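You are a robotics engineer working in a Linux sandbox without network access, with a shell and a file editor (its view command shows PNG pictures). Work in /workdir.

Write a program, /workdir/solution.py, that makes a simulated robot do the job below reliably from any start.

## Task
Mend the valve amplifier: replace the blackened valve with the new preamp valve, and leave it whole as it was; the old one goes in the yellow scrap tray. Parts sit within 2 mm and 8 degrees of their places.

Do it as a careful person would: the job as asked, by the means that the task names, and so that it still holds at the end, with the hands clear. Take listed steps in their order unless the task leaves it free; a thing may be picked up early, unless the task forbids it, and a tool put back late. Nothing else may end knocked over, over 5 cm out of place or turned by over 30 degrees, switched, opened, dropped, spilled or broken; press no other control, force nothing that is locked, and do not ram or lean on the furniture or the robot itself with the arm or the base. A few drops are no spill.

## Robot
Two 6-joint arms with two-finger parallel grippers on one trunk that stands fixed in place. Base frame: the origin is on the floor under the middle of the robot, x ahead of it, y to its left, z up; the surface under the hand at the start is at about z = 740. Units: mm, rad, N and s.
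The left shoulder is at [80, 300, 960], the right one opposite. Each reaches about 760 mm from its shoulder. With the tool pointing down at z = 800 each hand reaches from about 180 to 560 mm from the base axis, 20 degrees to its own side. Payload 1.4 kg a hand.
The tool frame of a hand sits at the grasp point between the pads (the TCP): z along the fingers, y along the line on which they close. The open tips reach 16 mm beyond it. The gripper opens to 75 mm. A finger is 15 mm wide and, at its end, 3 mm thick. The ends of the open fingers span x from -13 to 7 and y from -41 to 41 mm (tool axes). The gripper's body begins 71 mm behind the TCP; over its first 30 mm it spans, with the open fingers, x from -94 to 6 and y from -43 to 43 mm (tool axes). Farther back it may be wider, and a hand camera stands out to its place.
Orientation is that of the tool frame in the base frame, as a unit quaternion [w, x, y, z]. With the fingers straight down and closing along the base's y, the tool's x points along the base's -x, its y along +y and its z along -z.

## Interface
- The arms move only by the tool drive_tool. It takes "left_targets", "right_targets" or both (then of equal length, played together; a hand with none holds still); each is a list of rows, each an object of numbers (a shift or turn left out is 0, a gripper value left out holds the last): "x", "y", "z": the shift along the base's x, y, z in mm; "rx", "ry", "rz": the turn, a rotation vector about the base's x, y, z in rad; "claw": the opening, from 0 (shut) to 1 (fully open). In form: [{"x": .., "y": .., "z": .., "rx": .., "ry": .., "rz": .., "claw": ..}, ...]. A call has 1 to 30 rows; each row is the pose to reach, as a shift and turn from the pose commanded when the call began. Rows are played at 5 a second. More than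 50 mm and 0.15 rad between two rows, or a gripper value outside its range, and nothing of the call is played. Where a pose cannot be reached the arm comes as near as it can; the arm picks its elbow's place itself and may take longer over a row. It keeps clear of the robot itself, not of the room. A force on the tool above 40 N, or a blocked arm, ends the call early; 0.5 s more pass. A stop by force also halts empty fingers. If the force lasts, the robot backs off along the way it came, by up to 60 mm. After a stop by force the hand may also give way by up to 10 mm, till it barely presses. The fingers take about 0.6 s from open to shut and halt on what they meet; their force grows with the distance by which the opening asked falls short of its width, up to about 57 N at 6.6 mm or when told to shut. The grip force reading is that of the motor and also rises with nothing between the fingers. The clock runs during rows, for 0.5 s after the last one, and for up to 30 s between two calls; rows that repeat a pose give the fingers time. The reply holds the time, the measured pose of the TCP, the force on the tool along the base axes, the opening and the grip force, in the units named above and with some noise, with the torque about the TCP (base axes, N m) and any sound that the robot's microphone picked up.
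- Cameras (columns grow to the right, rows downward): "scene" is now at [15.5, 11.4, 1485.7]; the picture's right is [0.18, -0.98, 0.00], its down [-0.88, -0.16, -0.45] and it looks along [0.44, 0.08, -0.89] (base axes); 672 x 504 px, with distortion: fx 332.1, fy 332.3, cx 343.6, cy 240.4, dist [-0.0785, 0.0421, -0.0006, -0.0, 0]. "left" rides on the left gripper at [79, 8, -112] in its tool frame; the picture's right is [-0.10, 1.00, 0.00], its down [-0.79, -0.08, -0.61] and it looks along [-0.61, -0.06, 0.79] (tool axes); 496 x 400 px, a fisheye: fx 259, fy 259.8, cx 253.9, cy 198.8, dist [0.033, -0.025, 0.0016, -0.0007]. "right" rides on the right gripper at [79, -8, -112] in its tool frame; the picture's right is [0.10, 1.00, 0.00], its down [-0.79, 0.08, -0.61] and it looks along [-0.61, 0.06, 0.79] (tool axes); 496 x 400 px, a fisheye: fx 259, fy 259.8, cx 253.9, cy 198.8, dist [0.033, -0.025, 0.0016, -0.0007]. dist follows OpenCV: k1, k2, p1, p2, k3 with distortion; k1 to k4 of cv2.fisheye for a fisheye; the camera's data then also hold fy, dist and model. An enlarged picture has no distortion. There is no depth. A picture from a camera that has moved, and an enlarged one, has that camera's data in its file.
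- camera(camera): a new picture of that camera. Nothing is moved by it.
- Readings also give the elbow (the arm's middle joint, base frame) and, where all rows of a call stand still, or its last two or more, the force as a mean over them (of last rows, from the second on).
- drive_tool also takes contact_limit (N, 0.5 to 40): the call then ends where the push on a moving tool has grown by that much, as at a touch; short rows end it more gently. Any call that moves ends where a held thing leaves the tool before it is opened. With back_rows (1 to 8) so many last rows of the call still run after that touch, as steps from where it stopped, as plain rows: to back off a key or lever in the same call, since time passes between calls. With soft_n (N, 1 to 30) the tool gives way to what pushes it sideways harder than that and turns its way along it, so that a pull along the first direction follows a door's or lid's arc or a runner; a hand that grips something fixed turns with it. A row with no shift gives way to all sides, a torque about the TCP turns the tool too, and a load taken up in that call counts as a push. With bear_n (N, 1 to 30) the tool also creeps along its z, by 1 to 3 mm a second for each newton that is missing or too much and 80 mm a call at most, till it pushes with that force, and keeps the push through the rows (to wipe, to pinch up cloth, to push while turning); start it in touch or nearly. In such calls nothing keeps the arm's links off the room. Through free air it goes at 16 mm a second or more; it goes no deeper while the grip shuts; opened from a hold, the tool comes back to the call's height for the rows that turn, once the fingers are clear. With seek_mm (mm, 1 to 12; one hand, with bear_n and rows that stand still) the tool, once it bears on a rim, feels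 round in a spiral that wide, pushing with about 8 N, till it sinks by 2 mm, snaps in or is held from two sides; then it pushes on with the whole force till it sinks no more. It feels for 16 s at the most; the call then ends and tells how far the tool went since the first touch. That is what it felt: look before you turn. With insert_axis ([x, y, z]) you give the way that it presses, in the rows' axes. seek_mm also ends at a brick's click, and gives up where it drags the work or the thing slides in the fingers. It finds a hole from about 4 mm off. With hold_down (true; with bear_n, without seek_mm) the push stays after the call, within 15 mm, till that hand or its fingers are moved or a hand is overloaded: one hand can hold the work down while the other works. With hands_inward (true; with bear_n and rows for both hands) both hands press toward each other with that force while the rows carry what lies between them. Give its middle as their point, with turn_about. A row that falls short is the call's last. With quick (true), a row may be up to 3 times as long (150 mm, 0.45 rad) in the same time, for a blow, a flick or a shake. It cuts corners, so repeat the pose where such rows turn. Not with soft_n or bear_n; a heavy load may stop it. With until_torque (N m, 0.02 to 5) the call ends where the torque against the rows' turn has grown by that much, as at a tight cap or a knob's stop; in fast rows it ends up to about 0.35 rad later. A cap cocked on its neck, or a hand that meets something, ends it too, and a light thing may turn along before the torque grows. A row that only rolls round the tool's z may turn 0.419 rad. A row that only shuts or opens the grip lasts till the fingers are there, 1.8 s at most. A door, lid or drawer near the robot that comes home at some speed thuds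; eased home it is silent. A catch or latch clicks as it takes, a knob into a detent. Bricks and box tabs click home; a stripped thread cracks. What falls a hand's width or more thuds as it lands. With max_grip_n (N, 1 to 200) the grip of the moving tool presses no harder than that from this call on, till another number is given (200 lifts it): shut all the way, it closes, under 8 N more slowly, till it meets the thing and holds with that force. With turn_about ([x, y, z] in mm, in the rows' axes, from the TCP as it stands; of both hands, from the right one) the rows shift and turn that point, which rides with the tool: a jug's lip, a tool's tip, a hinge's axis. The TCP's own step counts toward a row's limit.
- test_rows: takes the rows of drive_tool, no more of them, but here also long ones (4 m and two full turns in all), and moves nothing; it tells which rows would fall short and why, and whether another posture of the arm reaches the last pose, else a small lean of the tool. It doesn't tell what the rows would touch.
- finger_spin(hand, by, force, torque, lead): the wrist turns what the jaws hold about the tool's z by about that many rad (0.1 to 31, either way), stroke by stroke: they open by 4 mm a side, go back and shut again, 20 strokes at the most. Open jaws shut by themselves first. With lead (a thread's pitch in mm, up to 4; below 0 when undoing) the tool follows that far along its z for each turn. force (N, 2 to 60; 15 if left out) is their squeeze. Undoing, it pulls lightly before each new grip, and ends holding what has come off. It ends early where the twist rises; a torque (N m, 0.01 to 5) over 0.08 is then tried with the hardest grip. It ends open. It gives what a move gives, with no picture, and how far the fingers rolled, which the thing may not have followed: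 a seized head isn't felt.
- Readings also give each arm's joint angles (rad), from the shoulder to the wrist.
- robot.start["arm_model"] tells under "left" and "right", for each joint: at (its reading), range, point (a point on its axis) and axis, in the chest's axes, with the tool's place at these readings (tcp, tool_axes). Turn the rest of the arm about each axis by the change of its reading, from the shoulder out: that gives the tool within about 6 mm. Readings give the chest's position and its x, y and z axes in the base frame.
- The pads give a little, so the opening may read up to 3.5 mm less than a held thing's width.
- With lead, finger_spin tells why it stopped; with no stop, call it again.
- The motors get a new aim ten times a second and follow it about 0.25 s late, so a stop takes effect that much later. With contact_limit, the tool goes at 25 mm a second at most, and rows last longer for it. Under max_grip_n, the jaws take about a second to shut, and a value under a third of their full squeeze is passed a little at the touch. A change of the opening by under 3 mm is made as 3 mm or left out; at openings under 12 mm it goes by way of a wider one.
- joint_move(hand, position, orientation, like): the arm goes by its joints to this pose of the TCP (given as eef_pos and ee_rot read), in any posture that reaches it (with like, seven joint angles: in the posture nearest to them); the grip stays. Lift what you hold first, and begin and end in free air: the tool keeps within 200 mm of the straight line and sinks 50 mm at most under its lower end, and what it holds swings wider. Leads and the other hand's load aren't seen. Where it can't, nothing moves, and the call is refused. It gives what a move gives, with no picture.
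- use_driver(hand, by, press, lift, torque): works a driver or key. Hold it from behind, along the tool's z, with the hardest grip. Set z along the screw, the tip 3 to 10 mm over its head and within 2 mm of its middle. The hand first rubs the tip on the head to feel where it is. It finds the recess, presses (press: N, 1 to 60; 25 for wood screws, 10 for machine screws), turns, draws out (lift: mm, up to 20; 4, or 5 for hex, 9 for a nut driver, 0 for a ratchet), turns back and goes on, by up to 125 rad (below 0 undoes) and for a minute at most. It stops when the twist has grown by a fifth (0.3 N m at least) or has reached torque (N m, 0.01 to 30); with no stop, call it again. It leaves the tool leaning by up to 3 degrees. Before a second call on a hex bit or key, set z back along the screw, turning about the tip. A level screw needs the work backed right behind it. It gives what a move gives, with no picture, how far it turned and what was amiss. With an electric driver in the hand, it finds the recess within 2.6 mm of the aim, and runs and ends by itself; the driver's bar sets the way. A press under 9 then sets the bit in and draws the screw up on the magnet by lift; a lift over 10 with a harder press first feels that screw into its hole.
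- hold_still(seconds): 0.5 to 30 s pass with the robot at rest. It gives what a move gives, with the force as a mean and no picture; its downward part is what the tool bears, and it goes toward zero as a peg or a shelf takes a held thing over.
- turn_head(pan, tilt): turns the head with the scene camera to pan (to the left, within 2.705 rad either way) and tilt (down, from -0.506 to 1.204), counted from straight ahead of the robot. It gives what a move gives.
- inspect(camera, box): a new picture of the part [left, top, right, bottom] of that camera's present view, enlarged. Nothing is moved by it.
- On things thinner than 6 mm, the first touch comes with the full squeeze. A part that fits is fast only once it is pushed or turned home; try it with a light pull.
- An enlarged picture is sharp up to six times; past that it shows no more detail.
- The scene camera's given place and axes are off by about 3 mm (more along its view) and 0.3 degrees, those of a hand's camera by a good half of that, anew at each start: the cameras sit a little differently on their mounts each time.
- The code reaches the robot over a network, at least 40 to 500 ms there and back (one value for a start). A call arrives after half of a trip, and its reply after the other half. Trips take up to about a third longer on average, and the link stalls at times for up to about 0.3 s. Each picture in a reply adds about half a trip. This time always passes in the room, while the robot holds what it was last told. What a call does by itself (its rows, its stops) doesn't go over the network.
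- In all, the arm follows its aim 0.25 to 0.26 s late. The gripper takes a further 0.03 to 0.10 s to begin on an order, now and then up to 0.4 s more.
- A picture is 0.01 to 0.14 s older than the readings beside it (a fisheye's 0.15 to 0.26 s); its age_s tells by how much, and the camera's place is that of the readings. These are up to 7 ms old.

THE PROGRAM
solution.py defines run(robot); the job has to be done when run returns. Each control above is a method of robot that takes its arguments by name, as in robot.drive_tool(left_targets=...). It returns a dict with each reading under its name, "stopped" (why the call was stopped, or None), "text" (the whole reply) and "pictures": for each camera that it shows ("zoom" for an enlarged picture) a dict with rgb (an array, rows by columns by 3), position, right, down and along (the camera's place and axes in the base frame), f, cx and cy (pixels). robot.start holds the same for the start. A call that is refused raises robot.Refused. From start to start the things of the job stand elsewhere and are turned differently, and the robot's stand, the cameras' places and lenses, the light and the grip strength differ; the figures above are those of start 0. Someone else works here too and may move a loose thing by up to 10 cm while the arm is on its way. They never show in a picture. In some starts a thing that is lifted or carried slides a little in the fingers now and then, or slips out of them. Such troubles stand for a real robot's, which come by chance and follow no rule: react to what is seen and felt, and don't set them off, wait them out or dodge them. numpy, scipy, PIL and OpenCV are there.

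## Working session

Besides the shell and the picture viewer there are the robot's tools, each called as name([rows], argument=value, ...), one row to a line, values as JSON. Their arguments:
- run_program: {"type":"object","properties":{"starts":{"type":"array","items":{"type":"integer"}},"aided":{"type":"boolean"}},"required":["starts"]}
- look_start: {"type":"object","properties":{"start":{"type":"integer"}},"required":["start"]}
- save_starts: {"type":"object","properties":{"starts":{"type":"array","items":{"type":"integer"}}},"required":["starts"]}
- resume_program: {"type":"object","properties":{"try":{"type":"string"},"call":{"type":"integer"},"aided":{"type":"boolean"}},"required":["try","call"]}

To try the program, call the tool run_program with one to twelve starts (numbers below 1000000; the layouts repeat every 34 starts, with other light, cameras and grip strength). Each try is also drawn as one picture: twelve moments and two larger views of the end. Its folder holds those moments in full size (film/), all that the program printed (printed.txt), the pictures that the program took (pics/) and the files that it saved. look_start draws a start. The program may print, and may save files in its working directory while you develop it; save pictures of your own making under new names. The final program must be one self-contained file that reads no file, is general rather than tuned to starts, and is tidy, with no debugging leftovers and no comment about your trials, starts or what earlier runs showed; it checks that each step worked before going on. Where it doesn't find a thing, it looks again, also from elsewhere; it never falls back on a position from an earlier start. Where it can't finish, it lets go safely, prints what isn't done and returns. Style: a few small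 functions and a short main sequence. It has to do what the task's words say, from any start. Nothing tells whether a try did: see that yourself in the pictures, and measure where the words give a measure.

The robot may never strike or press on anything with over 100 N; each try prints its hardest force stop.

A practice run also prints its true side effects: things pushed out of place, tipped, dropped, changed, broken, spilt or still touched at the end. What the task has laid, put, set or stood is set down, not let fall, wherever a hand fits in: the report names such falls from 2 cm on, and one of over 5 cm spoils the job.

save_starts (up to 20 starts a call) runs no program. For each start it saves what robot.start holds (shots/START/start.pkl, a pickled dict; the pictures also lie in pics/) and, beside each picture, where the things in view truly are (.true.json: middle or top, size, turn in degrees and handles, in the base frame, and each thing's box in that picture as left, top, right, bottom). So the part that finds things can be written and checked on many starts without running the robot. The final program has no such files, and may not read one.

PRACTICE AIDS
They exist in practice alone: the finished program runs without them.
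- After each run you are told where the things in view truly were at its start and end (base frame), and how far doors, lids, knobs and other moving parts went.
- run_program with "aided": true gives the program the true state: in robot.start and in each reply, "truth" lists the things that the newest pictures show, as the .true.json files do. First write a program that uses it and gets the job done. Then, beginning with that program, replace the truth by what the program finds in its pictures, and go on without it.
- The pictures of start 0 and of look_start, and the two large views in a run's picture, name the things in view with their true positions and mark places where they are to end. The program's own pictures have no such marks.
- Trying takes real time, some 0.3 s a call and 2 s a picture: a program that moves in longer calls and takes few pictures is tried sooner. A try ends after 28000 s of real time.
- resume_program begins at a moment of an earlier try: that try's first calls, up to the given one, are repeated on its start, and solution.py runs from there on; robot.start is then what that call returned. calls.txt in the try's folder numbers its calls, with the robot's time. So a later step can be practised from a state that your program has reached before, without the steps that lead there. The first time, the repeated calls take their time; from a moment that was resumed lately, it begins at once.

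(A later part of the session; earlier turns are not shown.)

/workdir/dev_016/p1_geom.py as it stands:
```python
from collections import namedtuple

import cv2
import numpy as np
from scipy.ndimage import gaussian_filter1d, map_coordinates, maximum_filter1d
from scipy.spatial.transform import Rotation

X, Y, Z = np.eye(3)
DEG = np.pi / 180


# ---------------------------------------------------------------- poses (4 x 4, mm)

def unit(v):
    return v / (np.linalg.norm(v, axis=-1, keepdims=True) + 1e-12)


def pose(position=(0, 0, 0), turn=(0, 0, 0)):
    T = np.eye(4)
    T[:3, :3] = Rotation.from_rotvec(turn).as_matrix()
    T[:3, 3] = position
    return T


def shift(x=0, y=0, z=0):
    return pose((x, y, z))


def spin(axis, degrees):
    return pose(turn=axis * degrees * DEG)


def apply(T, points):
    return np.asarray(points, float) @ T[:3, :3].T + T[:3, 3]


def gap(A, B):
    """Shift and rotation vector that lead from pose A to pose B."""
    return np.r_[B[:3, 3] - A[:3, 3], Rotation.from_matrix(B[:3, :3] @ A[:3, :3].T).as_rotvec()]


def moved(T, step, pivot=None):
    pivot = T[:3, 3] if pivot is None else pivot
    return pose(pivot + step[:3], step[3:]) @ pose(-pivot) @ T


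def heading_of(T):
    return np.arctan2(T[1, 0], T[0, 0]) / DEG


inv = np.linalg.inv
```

View /workdir/runs/025_start109/film.png

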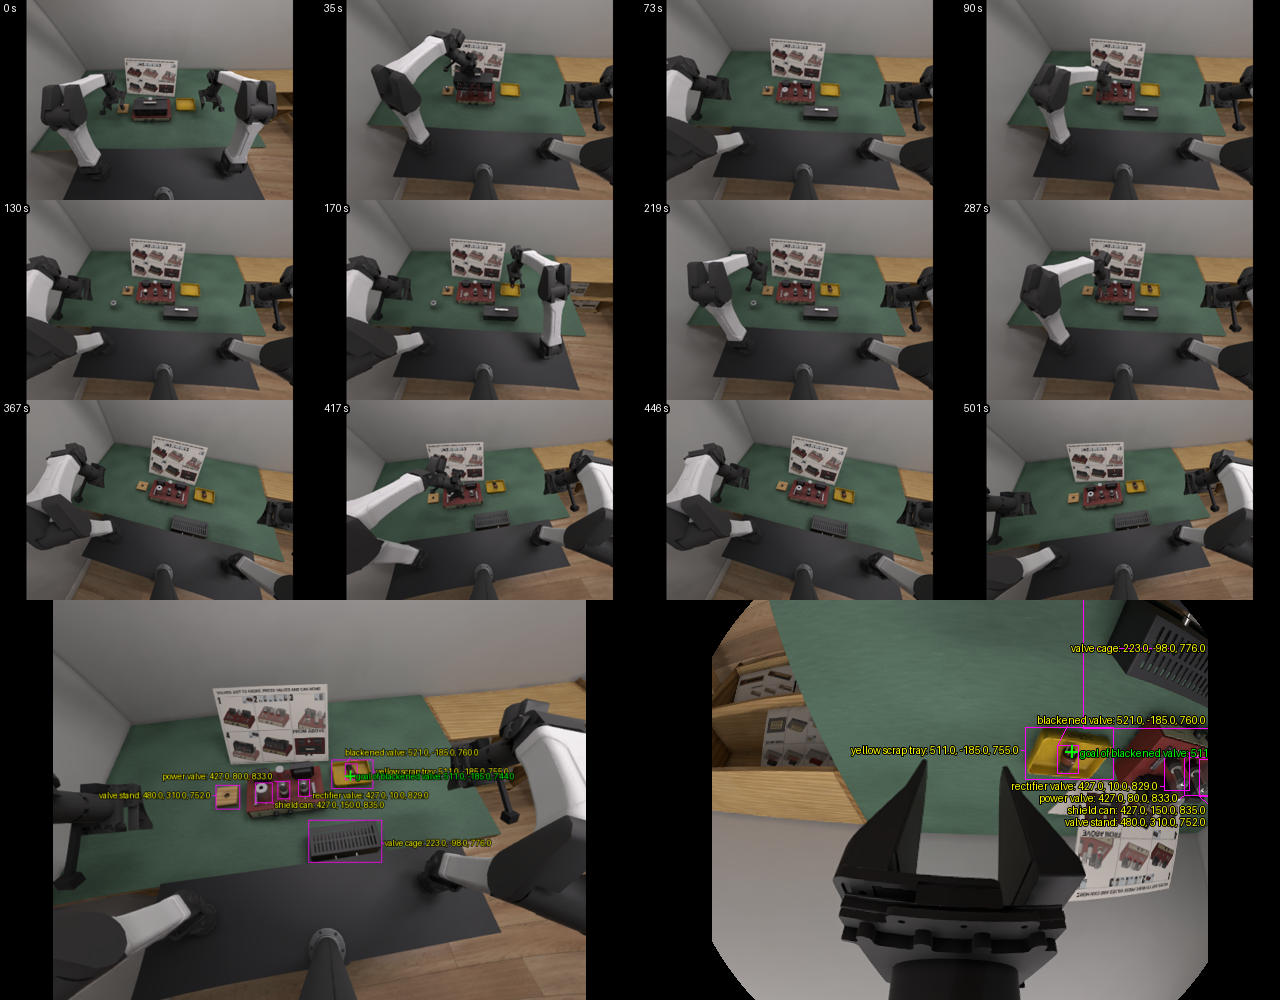

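```bash
cd /workdir && cat dev/p5_job.py
```

```text
# ---------------------------------------------------------------- looking

class Bench:
    """What is known of the things on the table."""

    def __init__(self, robot):
        self.robot, self.places, self.fitted = robot, {}, {CAGE_PART, CAN_PART, OLD_VALVE}
        self.left, self.right = Arm(robot, "left", self.places), Arm(robot, "right", self.places)
        self.amp = self.wide = self.before = None
        self.setbacks = 0

    def close_up(self, at, size):
        return enlarged(self.robot, "scene", self.wide, at, size)

    @property
    def table(self):
        """The amplifier's frame, let down to the table."""
        return self.amp @ shift(z=-DECK_HEIGHT)

    def around(self):
        """The solids that hide or back a part in a picture."""
        return ROBOT_PLATE + placed(CHASSIS + DECK, self.amp)

    def amplifier(self):
        """The model of the amplifier with what is on it now."""
        if CAGE_PART in self.fitted:
            return CHASSIS + CAGE
        on_socket = [part.model for part in (CAN_PART, OLD_VALVE, NEW_VALVE) if part in self.fitted] + [COLLAR]
        return CHASSIS + DECK + placed(on_socket[0], SOCKET)

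    def changes(self):
        """Middles of the patches of the table that look different since the part in work was last seen."""
        grid = apply(self.table, np.mgrid[-260:260:3, -450:500:3, 18:19][..., 0].transpose(1, 2, 0))
        then, now = (np.log(gaussian_filter(view.colours(view.project(grid)), (1, 1, 0)) + 12)
                     for view in (self.before, self.wide))
        changed = np.linalg.norm(now - then - 0.7 * (now - then).mean(-1, keepdims=True), axis=-1) > 0.1
        patches, count = label(cv2.morphologyEx(changed.astype(np.uint8), cv2.MORPH_OPEN, np.ones((4, 4))))
        largest = sorted((grid[patches == i + 1] for i in range(count)), key=len, reverse=True)
        return [patch.mean(0) for patch in largest[:5] if len(patch) > 50]


def sure(found, name, least=0.5):
    if found.share < least:
        raise Trouble(f"the {name} is not to be seen where it was looked for")
    return found.pose


def survey(bench):
    """Clear the view and find the amplifier; after a setback the head looks from another side."""
    bench.left.park()
    bench.right.park()
    bench.robot.turn_head(pan=(0.05, 0.25, -0.15)[bench.setbacks % 3], tilt=1.04)
    bench.wide = View(bench.robot.camera(camera="scene")["pictures"]["scene"])
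    for model in (CHASSIS + CAGE, CHASSIS + DECK)[::1 if CAGE_PART in bench.fitted else -1]:
        if bench.amp is None or bench.setbacks:
            rough = find(bench.wide, model, shift(430, 30, 802), 200, range(-30, 31, 6)).pose
        else:
            rough = bench.amp
        found = fit(bench.close_up(apply(rough, (20, 0, 20)), 380), model, rough, (3, 3, 2, 0, 0, 1))
        if found.share > 0.55:
            break
    bench.amp = sure(found, "amplifier")


def find_on_table(bench, name, model, y, turns):
    """Pose of a thing beside the amplifier, or failing that anywhere about it."""
    found = find(bench.wide, model, bench.table @ shift(55, y), 190, turns)
    return sure(found if found.share >= 0.5 else find(bench.wide, model, bench.table, 500, turns), name)


def find_tray(bench):
    return find_on_table(bench, "scrap tray", TRAY, -270, range(-90, 90, 10))


def find_stand(bench):
    """The stand is square: of its sides the one most to the front is taken, after a setback the next one."""
    stand = find_on_table(bench, "valve stand", STAND, 260, range(-45, 45, 10))
    sides = sorted((stand @ spin(Z, turn) for turn in range(0, 360, 90)), key=lambda T: -T[0, 0])
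    return sides[bench.setbacks % 2]


def look_for(bench, part, spot, seats, around):
    """The best fit of the part near this spot: in one of its seats, or standing or lying on the table or the deck."""
    if part is CAGE_PART:
        reach, spacing, rests = 150, 4, [(np.eye(4), CAGE, range(-60, 61, 10), (5, 5, 5, 4, 4, 5))]
    else:
        reach, spacing, turns = 45, 2, [heading_of(part.aside[:, 0])] if part is CAN_PART else range(-30, 31, 15)
        rests = [(shift(z=part.pins), part.model, turns, (5, 5, 2, 0, 0, 10)),
                 (part.on_its_side(), part.lying, range(0, 360, 30), (5, 5, 3, 2.5, 2.5, 10))]
    x, y, _ = apply(inv(bench.amp), spot)
    view = bench.close_up(apply(bench.amp, (x, y, -20)), 320 + 2 * reach)
    for seat in seats:
        if np.linalg.norm((seat[:3, 3] - spot)[:2]) < reach:
            found = fit(view, part.model, seat, (2, 2, 2, 1, 1, 5), around, spacing=spacing)
            if found.share > 0.55 and np.linalg.norm(gap(seat, found.pose)[:3]) < 5:
                return found
    levels = [-DECK_HEIGHT, 0] if -130 < x < 160 and abs(y) < 190 else [-DECK_HEIGHT]
    return best(find(view, model, bench.amp @ shift(x, y, level), reach, turns, spread, around, spacing, rest)
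                for level in levels for rest, model, turns, spread in rests)


def locate(bench, part):
    """Pose of a part: in its place, near where it was last, or else where the table has changed."""
    seats, around = [bench.amp @ part.home], bench.around()
    if part in bench.fitted:
        return seats[0]
    if part is OLD_VALVE:
        around += placed(TRAY_INSIDE, find_tray(bench))
    if part is NEW_VALVE:
        stand = find_stand(bench)
        seats, around = [stand @ IN_STAND, *seats], around + placed(STAND, stand @ shift(z=-2))
    if part not in bench.places:
        return seats[0]
    found = look_for(bench, part, apply(bench.places[part], (0, 0, part.height / 2)), seats, around)
    if found.share < 0.55:
        found = best([found, *(look_for(bench, part, spot, seats, around) for spot in bench.changes())])
    return sure(found, part.name, 0.4)


def lies(T):
    return T[2, 2] < 0.7


def see(bench, arm, name, model, T):
    """Pose of a thing before the hand, which is expected at T. Without a model it is fast on the amplifier."""
    view = arm.look()
    anchored = arm.anchor(view, bench.amplifier(), bench.amp)
    if model:
        spread = np.hypot(arm.doubt, (4, 4, 0, 0, 0, 3))
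        found = fit(view, model, T, spread, bench.around() + arm.hand(), arm.tool[:3, 3], 3)
        return sure(found, name, 0.25 if lies(T) else 0.35 if found.count > 110 else 0.55)
    if not anchored:
        raise Trouble(f"the {arm.side} hand's camera does not make out the amplifier")
    return T


def dot_turn(view, T):
    """The turn from where the valve's white dot is supposed to be to where it is seen."""
    turns = np.arange(-180, 180, 2)
    out = -np.stack([np.cos(turns * DEG), np.sin(turns * DEG), 0 * turns], -1)
    points = apply(T, 15.7 * out + 10.5 * Z)
    facing = (unit(view.eye - points) * (out @ T[:3, :3].T)).sum(1) > 0.25
    white = gaussian_filter1d(view.colours(view.project(points)) @ (-0.5, 0, 1) * facing, 3)
    if white.max() < 4:
        raise Trouble("the new valve's dot is not on this side")
    return spin(Z, turns[white.argmax()])


def see_load(bench, arm):
    """Measure anew how the held part sits in the fingers, where it may have slid down or tipped."""
    part = arm.part
    if part is CAGE_PART:
        view, spacing = bench.close_up(apply(arm.load, (0, 0, 40)), 360), 4
    else:
        view, spacing = arm.look(), 1.5
        arm.anchor(view, bench.amplifier(), bench.amp)
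        if part is NEW_VALVE:
            view = arm.look(apply(arm.load, (0, 0, 22)), 110)
    around, tool = bench.around() + arm.hand(), arm.tool
    found = fit(view, part.model, arm.load, (3, 3, 3, 2.5, 2.5, 3), around, tool[:3, 3], spacing)
    slid = best(fit(view, part.model, shift(z=-drop) @ tool @ spin(Y, tip) @ inv(part.grip), (6, 6, 6, 4, 4, 3),
                    around, tool[:3, 3], spacing) for drop in (0, 12, 24) for tip in (-20, -10, 0, 10, 20))
    if slid.share * slid.count > 1.25 * found.share * found.count:
        found = slid
    if found.share > 0.35:
        arm.held = inv(tool) @ found.pose
    return found.share > 0.35


# ---------------------------------------------------------------- handling

def model_at(bench, part, T):
    """What a hand's camera is to look for: none for a part that is fast, the new valve together with its stand."""
    if part in bench.fitted:
        return None
    if part is NEW_VALVE:
        stand = inv(T) @ find_stand(bench)
        if np.linalg.norm(stand[:3, 3]) < 30:
            return VALVE + placed(STAND, stand)
    return part.lying if lies(T) else part.model


def fetch(bench, arm, part, T, hold):
    """Grip the part at pose T with the tool at `hold` on it, looking as the hand comes nearer, and lift it."""
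    model, heights = model_at(bench, part, T), np.array([60, 25]) + 7 * (bench.setbacks % 3)
    if part in bench.fitted and part in VANTAGE:
        arm.travel(T @ VANTAGE[part], part.opening)
        see(bench, arm, part.name, model, T)
        heights[0] -= 14
    arm.travel(shift(z=heights[0]) @ T @ hold, part.opening + 10 * (part not in bench.fitted))
    for above in heights:
        arm.settle(shift(z=above) @ T @ hold, 5)
        T = see(bench, arm, part.name, model, T)
        if part is NEW_VALVE and not lies(T):
            turn = dot_turn(arm.wide, T)
            T, model = T @ turn, placed(model, inv(turn))
        arm.settle(shift(z=above) @ T @ hold, 3)
    if lies(T):
        lower(arm, T @ hold, beyond=-1.5)
        ease_off(arm)
    else:
        arm.settle(T @ hold, 1.5)
    arm.set_opening(0, max_grip_n=part.squeeze)
    if abs(arm.width - part.width) > 4:
        arm.set_opening(part.opening)
        raise Trouble(f"the fingers did not close on the {part.name}")
    arm.part, arm.held, start = part, inv(arm.tool) @ T, arm.tool
    bench.fitted.discard(part)
    for z in (8, 16, 30):
        arm.move(shift(z=z) @ start, 4)


def carry(bench, arm, goal, stages):
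    """Take the held part up, across and down to these heights over its goal, minding how it sits in the fingers."""
    arm.rise()
    see_load(bench, arm)
    arm.travel(arm.raised(goal @ inv(arm.held)))
    for above in stages:
        see_load(bench, arm)
        arm.settle(shift(z=above) @ goal @ inv(arm.held), 2.5)


def lower(arm, goal, beyond=12):
    """Let the hand down to the goal and beyond it in short steps, until it bears; gives the height that is left."""
    free = 12
    for _ in range(40):
        before = arm.tool[2, 3]
        step = 0.4 * gap(arm.tool, goal)
        step[2] = -3
        arm.drive(step, 2)
        if arm.push > free + 5 or arm.tool[2, 3] < goal[2, 3] - beyond:
            break
        if before - arm.tool[2, 3] > 2.2:
            free = min(12, arm.push + 1)
    return arm.tool[2, 3] - goal[2, 3]


def ease_off(arm):
    if arm.push > 6:
        arm.drive(np.r_[0, 0, arm.push / 2.5, 0, 0, 0], 3)


def press(arm):
    """Push the held part down until it is heard to snap home."""
    for _ in range(12):
        if arm.snapped or arm.push > 34:
            break
        arm.drive(np.r_[0, 0, -2.5, 0, 0, 0], 2, rest=2)
    return arm.snapped


def seat(bench, arm, above):
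    """Bring the held part down into its place; where it catches, lift it a little, look and aim anew."""
    goal = bench.amp @ arm.part.home
    for tries in range(10):
        aim = goal @ spin(Z, 137 * tries) @ shift(0.25 * tries) @ spin(Z, -137 * tries + 0.5 * tries * (-1) ** tries)
        if not see_load(bench, arm):
            raise Trouble(f"the {arm.part.name} is not to be made out in the hand")
        arm.settle(shift(z=above) @ aim @ inv(arm.held), 1.3)
        arm.snapped = False
        left = lower(arm, aim @ inv(arm.held))
        if left < 4 and arm.part is CAGE_PART:
            return let_go(arm)
        if left < 4 and press(arm):
            bench.fitted.add(arm.part)
            return let_go(arm)
        above = max(left, 0) + 8
        arm.settle(shift(z=above) @ aim @ inv(arm.held), 3, 4)
    raise Trouble(f"the {arm.part.name} does not go home")


def let_go(arm):
    ease_off(arm)
    opening, arm.part, arm.dropped = arm.part.opening, None, False
    arm.set_opening(opening)
    arm.move(shift(z=60) @ arm.tool, 10)


def set_down(bench, arm, spot):
    """Let the held part down on the table. Where it bears early, look whether it has slid in the fingers."""
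    arm.settle(shift(z=24) @ spot @ inv(arm.held), 4)
    if lower(arm, spot @ inv(arm.held)) > 16:
        see_load(bench, arm)
        if arm.load[2, 3] > spot[2, 3] + 14:
            raise Trouble(f"the {arm.part.name} bears on something above the table")
    let_go(arm)


# ---------------------------------------------------------------- a part that has fallen over

def righting_spot(bench):
    """A free spot, turned so that the left hand can stand up a part that lies there."""
    spot = shift(290, bench.table[1, 3] + 290, bench.table[2, 3])
    return spot @ spin(Z, heading_of(bench.left.outward(spot)) + 65)


def lay_ready(bench, arm):
    spot = righting_spot(bench) @ arm.part.on_its_side()
    arm.travel(arm.raised(shift(*spot[:3, 3]) @ grip(0, heading_of(arm.outward(spot)), 0)))
    arm.travel(shift(z=60) @ spot @ inv(arm.held))
    set_down(bench, arm, spot)


def stand_up(bench, arm):
    arm.travel(shift(z=60) @ righting_spot(bench) @ inv(arm.held))
    set_down(bench, arm, righting_spot(bench))


def choose_move(bench, arm, part, T, deliver):
    """How to hold the part and what to do with it. One that lies is first laid at the righting spot, then stood up."""
    if not lies(T):
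        return part.grip, deliver
    from_above, slanted = (shift(x=-6) @ grip(part.height / 2 + 7, 0, lean) for lean in (90, 55))
    if T[:3, 2] @ arm.outward(T) < 0:
        from_above = from_above @ spin(Z, 180)
    if part is OLD_VALVE:
        return from_above, deliver
    miss = gap(T, righting_spot(bench) @ part.on_its_side())
    if np.linalg.norm(miss[:3]) > 60 or np.linalg.norm(miss[3:]) > 20 * DEG:
        return from_above, lay_ready
    return slanted, stand_up


# ---------------------------------------------------------------- the job

def put_aside(bench, arm):
    spot = bench.table @ arm.part.aside
    carry(bench, arm, spot, (70, 24))
    set_down(bench, arm, spot)


def is_aside(bench, part, T):
    return apart(T, bench.table @ part.aside) < 25


def scrap(bench, arm):
    """Touch the valve down in the tray, then draw it along in a loose grip till it lies."""
    if bench.setbacks:
        survey(bench)
    tray = find_tray(bench)
    arm.rise()
    arm.move(shift(*tray[:3, 3]) @ grip(210, 10, 25))
    arm.move(shift(*tray[:3, 3]) @ grip(120, 10, 15))
    middle = shift(*see(bench, arm, "scrap tray", TRAY, tray)[:3, 3]) @ spin(Z, 10)
    arm.settle(middle @ grip(62, 0, 15), 4)
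    arm.set_opening(0, max_grip_n=8)
    for x, z in ((0, 52), (8, 44), (15, 35), (19, 27)):
        arm.move(middle @ shift(x) @ grip(z, 0, 15), 4)
    let_go(arm)


def is_in_tray(bench, part, T):
    return (np.abs(apply(inv(find_tray(bench)) @ T, (0, 0, part.height / 2))) < (45, 65, 40)).all()


def put_in_place(bench, arm):
    *stages, last = {NEW_VALVE: (24, 20), CAN_PART: (68, 66), CAGE_PART: (92, 40, 20)}[arm.part]
    carry(bench, arm, bench.amp @ arm.part.home, stages)
    seat(bench, arm, last)


def is_in_place(bench, part, T):
    return part in bench.fitted or part is CAGE_PART and apart(T, bench.amp) < 4


JOB = [("take the cage off", CAGE_PART, put_aside, is_aside),
       ("take the shield can off", CAN_PART, put_aside, is_aside),
       ("put the blackened valve in the scrap tray", OLD_VALVE, scrap, is_in_tray),
       ("press the new valve into its socket", NEW_VALVE, put_in_place, is_in_place),
       ("press the shield can back on", CAN_PART, put_in_place, is_in_place),
       ("put the cage back on", CAGE_PART, put_in_place, is_in_place)]


def complete(bench, part, deliver, is_done):
    """Look, fetch and deliver until the part is seen where it was set down to stay."""
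    arm, move, bench.setbacks = bench.right if part is OLD_VALVE else bench.left, deliver, 0
    for _ in range(12):
        try:
            if not arm.part:
                survey(bench)
                T, bench.before = locate(bench, part), bench.wide
                if not arm.dropped and is_done(bench, part, T):
                    return True
                hold, move = choose_move(bench, arm, part, T, deliver)
                fetch(bench, arm, part, T, hold)
            move(bench, arm)
        except (Trouble, bench.robot.Refused) as trouble:
            print(f"Setback: {trouble}.")
            bench.setbacks += 1
            if bench.setbacks > 5:
                break
    return False


def stand_down(bench):
    """Set down what is still held and clear the hands."""
    for arm in (bench.left, bench.right):
        try:
            if arm.part:
                rest = shift(z=arm.part.pins)
                if lies(arm.load) and arm.part.lying:
                    rest = spin(Z, heading_of(inv(arm.part.aside) @ arm.load[:, 2])) @ arm.part.on_its_side()
                down = bench.table @ arm.part.aside @ rest @ inv(arm.held)
                arm.travel(shift(z=45) @ down)
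                lower(arm, down)
                let_go(arm)
            arm.park()
        except (Trouble, bench.robot.Refused) as trouble:
            print(f"Could not clear the {arm.side} hand: {trouble}.")


def run(robot):
    bench = Bench(robot)
    for number, (_, part, deliver, is_done) in enumerate(JOB):
        if not complete(bench, part, deliver, is_done):
            stand_down(bench)
            print("Not done: " + "; ".join(step[0] for step in JOB[number:]) + ".")
            return
    print("The amplifier is mended.")
```

```bash
cd /workdir && cat dev/p3_models.py && cat dev/p1_geom.py
```

```text
# ---------------------------------------------------------------- the things of the job
# Each model has its origin in the middle of its foot, x away from its front, z up. The amplifier's origin is on
# its deck under the middle valve; a valve's is under its base, where the pins begin.

COLOUR = {name: np.array(rgb, float) for name, rgb in dict(
    mat=(78, 100, 82), red=(112, 58, 56), cream=(105, 102, 80), black=(42, 42, 42), grey=(66, 64, 64),
    steel=(135, 133, 130), white=(185, 185, 180), wood=(165, 128, 82), yellow=(185, 148, 45), brown=(62, 34, 18),
    rust=(110, 65, 46), glass=(80, 74, 72), smoke=(52, 47, 43), soot=(30, 25, 22), mica=(110, 108, 102),
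    tin=(88, 100, 88)).items()}

CHASSIS = [box((-49.5, 110), (-140, 140), (-56, 0), "red", rounding=2.5),
           box((-51.5, -49.5), (-129.5, 129.5), (-45.2, -6), "cream"),
           *(box((-64, -50), (y - 10, y + 10), (-40, -20), "black", traced=False) for y in (-10, 40)),
           box((66.5, 89.5), (46, 110), (0, 46), "grey"), box((57, 99), (55, 103), (0, 42), "grey", traced=False),
           box((66.5, 89.5), (-114, -30), (0, 58), "grey"), box((57, 99), (-106, -38), (0, 54), "grey", traced=False),
           cylinder(78, 8, 16, (0, 48), "red", traced=False), cylinder(78, 8, 16, (49.9, 50), "white")]
DECK = [*(cylinder(-25.3, y, 2.5, (0.2, 0.3), "white") for y in (-70, 0, 70)),
        *(box((-33, 33), (y - 6, y + 6), (0, 11), "steel", traced=False) for y in (-104, 104)),
        *(cylinder(0, y, radius, (0, top), "glass", traced=False)
          for y, radius, top in ((-70, 16, 68), (0, 16, 76), (70, 18, 8.8)))]
COLLAR = [cylinder(0, 0, 18.1, (8.9, 9), "white")]
CAGE = [box((-35.5, 35.5), (-111.8, 111.8), (0, 78), "black"),
        box((-35.5, 35.5), (-111.8, 111.8), (78, 91.9), "black", traced=False),
        box((-35.5, 35.5), (-111.8, 111.8), (91.9, 92), "grey"),
        box((-7, 7), (-42, 42), (108, 118), "steel", rounding=2.5)]
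CAN = [cylinder(0, 0, 21.15, (-0.7, 63.7), "tin"), cylinder(0, 0, 19.1, (65.5, 65.6), "white"),
       cylinder(0, 0, 6.6, (65.6, 65.65), "black")]
LYING_CAN = [cylinder(0, 0, 21.15, (-0.7, 63.7), "steel"), cylinder(0, 0, 19.1, (63.7, 65.6), "steel"),
             cylinder(0, 0, 20, (-0.8, -0.75), "grey"), CAN[2]]
VALVE = [cylinder(0, 0, 15.7, (0, 19.5), "brown"), cylinder(0, 0, 14, (19.5, 19.6), "smoke", traced=False),
         *placed([cylinder(0, 0, 2.55, (15.7, 15.8), "white")], shift(z=10.5) @ spin(Y, -90)),
         *(cylinder(0, 0, 13, (z - 0.1, z), "mica") for z in (25.9, 42.9)),
         box((-6, 6), (-8, 8), (25.9, 42.7), "smoke", traced=False),
         cylinder(0, 0, 13.5, (49, 55), "black", traced=False)]
SOOTY_VALVE = [cylinder(0, 0, 15.7, (0, 20), "brown"), cylinder(0, 0, 13.7, (20, 51), "soot"),
               cylinder(0, 0, 13.5, (50, 55.5), "white", rounding=2.7)]
LYING_VALVE = [cylinder(0, 0, 15.7, (0, 19.5), "rust"), cylinder(0, 0, 13.8, (19.5, 51), "smoke", rounding=2)]
LYING_SOOTY_VALVE = LYING_VALVE[:1] + SOOTY_VALVE[1:]
STAND = [box((-40, 40), (-40, 40), (0, 24), "wood", rounding=3)]
TRAY = [box((-55, 55), (-75, 75), (0, 30), "yellow", rounding=8)]
TRAY_INSIDE = [box((-55, 55), (-75, 75), (0, 3), "yellow"),
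               *(box((x - 1, x + 1), (-75, 75), (0, 30), "yellow") for x in (-54, 54)),
               *(box((-55, 55), (y - 1, y + 1), (0, 30), "yellow") for y in (-74, 74))]
ROBOT_PLATE = [box((-200, 158), (-410, 410), (880, 893), "grey")]
SOCKET = shift(y=70)
IN_STAND = shift(z=22)
DECK_HEIGHT = 62


def gripper(width):
    """The hand in its own frame, as far as it hides things from a camera."""
    fingers = [box((x, 7), (side * width / 2, side * (width / 2 + thick)), zs, "black") for side in (-1, 1)
               for x, thick, zs in ((-13, 4, (-5, 16)), (-30, 8, (-35, -5)), (-70, 12, (-71, -35)))]
    return [*fingers, box((-94, 8), (-50, 50), (-140, -69), "black")]


def grip(height, heading, lean):
    """Tool pose that takes an upright thing at this height, the fingers leaning toward the heading."""
    return shift(z=height) @ spin(Z, heading) @ spin(Y, 180 - lean)


@dataclass(eq=False)
class Part:
    name: str
    model: list
    lying: list             # its model when it lies on its side
    home: np.ndarray        # its place on the amplifier
    aside: np.ndarray       # its place on the table, should it have to wait
    height: float
    pins: float             # how far they stand out under it
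    grip: np.ndarray        # the tool's pose on it
    width: float            # between the shut fingers
    opening: float
    squeeze: float
    clearance: float        # how high its foot is carried

    def on_its_side(self):
        """Its pose when it lies across the origin with its top toward x."""
        return shift(z=self.model[0].half[0]) @ spin(Y, 90) @ shift(z=-self.height / 2)


CAGE_PART = Part("cage", CAGE, [], np.eye(4), shift(-135, -170), height=118, pins=0,
                 grip=grip(114, -90, 45), width=14, opening=50, squeeze=200, clearance=904)
CAN_PART = Part("shield can", CAN, LYING_CAN, SOCKET, shift(-85, 290) @ spin(Z, -75), height=65, pins=0,
                grip=grip(36, 0, 22), width=41, opening=58, squeeze=30, clearance=882)
OLD_VALVE = Part("blackened valve", SOOTY_VALVE, LYING_SOOTY_VALVE, SOCKET, shift(-100, -380), height=56, pins=13,
                 grip=grip(45, 18, 55), width=28, opening=44, squeeze=30, clearance=915)
NEW_VALVE = Part("new valve", VALVE, LYING_VALVE, SOCKET, shift(-110, 180), height=56, pins=13,
                 grip=grip(40, -10, 22), width=28, opening=56, squeeze=35, clearance=852)

# From the grip on these parts a hand's camera sees little of the amplifier, so it first looks from here.
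VANTAGE = {CAGE_PART: shift(y=120, z=90) @ CAGE_PART.grip, OLD_VALVE: shift(-20, -90) @ grip(140, 18, 35)}
"""Mend the valve amplifier.

The cage and the shield can are set aside, the blackened valve is laid in the scrap tray, the new valve is pressed
home with its dot to the front, and the can and the cage go back on.

Things are found by fitting the outlines of simple solid models to the pictures. The head camera finds them on the
table; the hand cameras correct the arms' readings against the amplifier and show how a part sits in the fingers.
"""
from collections import namedtuple
from dataclasses import dataclass

import cv2
import numpy as np
from scipy.ndimage import gaussian_filter, gaussian_filter1d, label, map_coordinates, maximum_filter1d
from scipy.spatial.transform import Rotation

X, Y, Z = np.eye(3)
DEG = np.pi / 180


# ---------------------------------------------------------------- poses (4 x 4, mm)

def unit(v):
    return v / (np.linalg.norm(v, axis=-1, keepdims=True) + 1e-12)


def pose(position=(0, 0, 0), turn=(0, 0, 0)):
    T = np.eye(4)
    T[:3, :3] = Rotation.from_rotvec(turn).as_matrix()
    T[:3, 3] = position
    return T


def shift(x=0, y=0, z=0):
    return pose((x, y, z))


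def spin(axis, degrees):
    return pose(turn=axis * degrees * DEG)


def apply(T, points):
    return np.asarray(points, float) @ T[:3, :3].T + T[:3, 3]


def gap(A, B):
    """Shift and rotation vector that lead from pose A to pose B."""
    return np.r_[B[:3, 3] - A[:3, 3], Rotation.from_matrix(B[:3, :3] @ A[:3, :3].T).as_rotvec()]


def moved(T, step, pivot=None):
    pivot = T[:3, 3] if pivot is None else pivot
    return pose(pivot + step[:3], step[3:]) @ pose(-pivot) @ T


def apart(A, B):
    """How far two poses differ, in mm and degrees together."""
    return np.linalg.norm(gap(A, B) / [1, 1, 1, DEG, DEG, DEG])


def heading_of(vector):
    return np.arctan2(vector[1], vector[0]) / DEG


inv = np.linalg.inv
```

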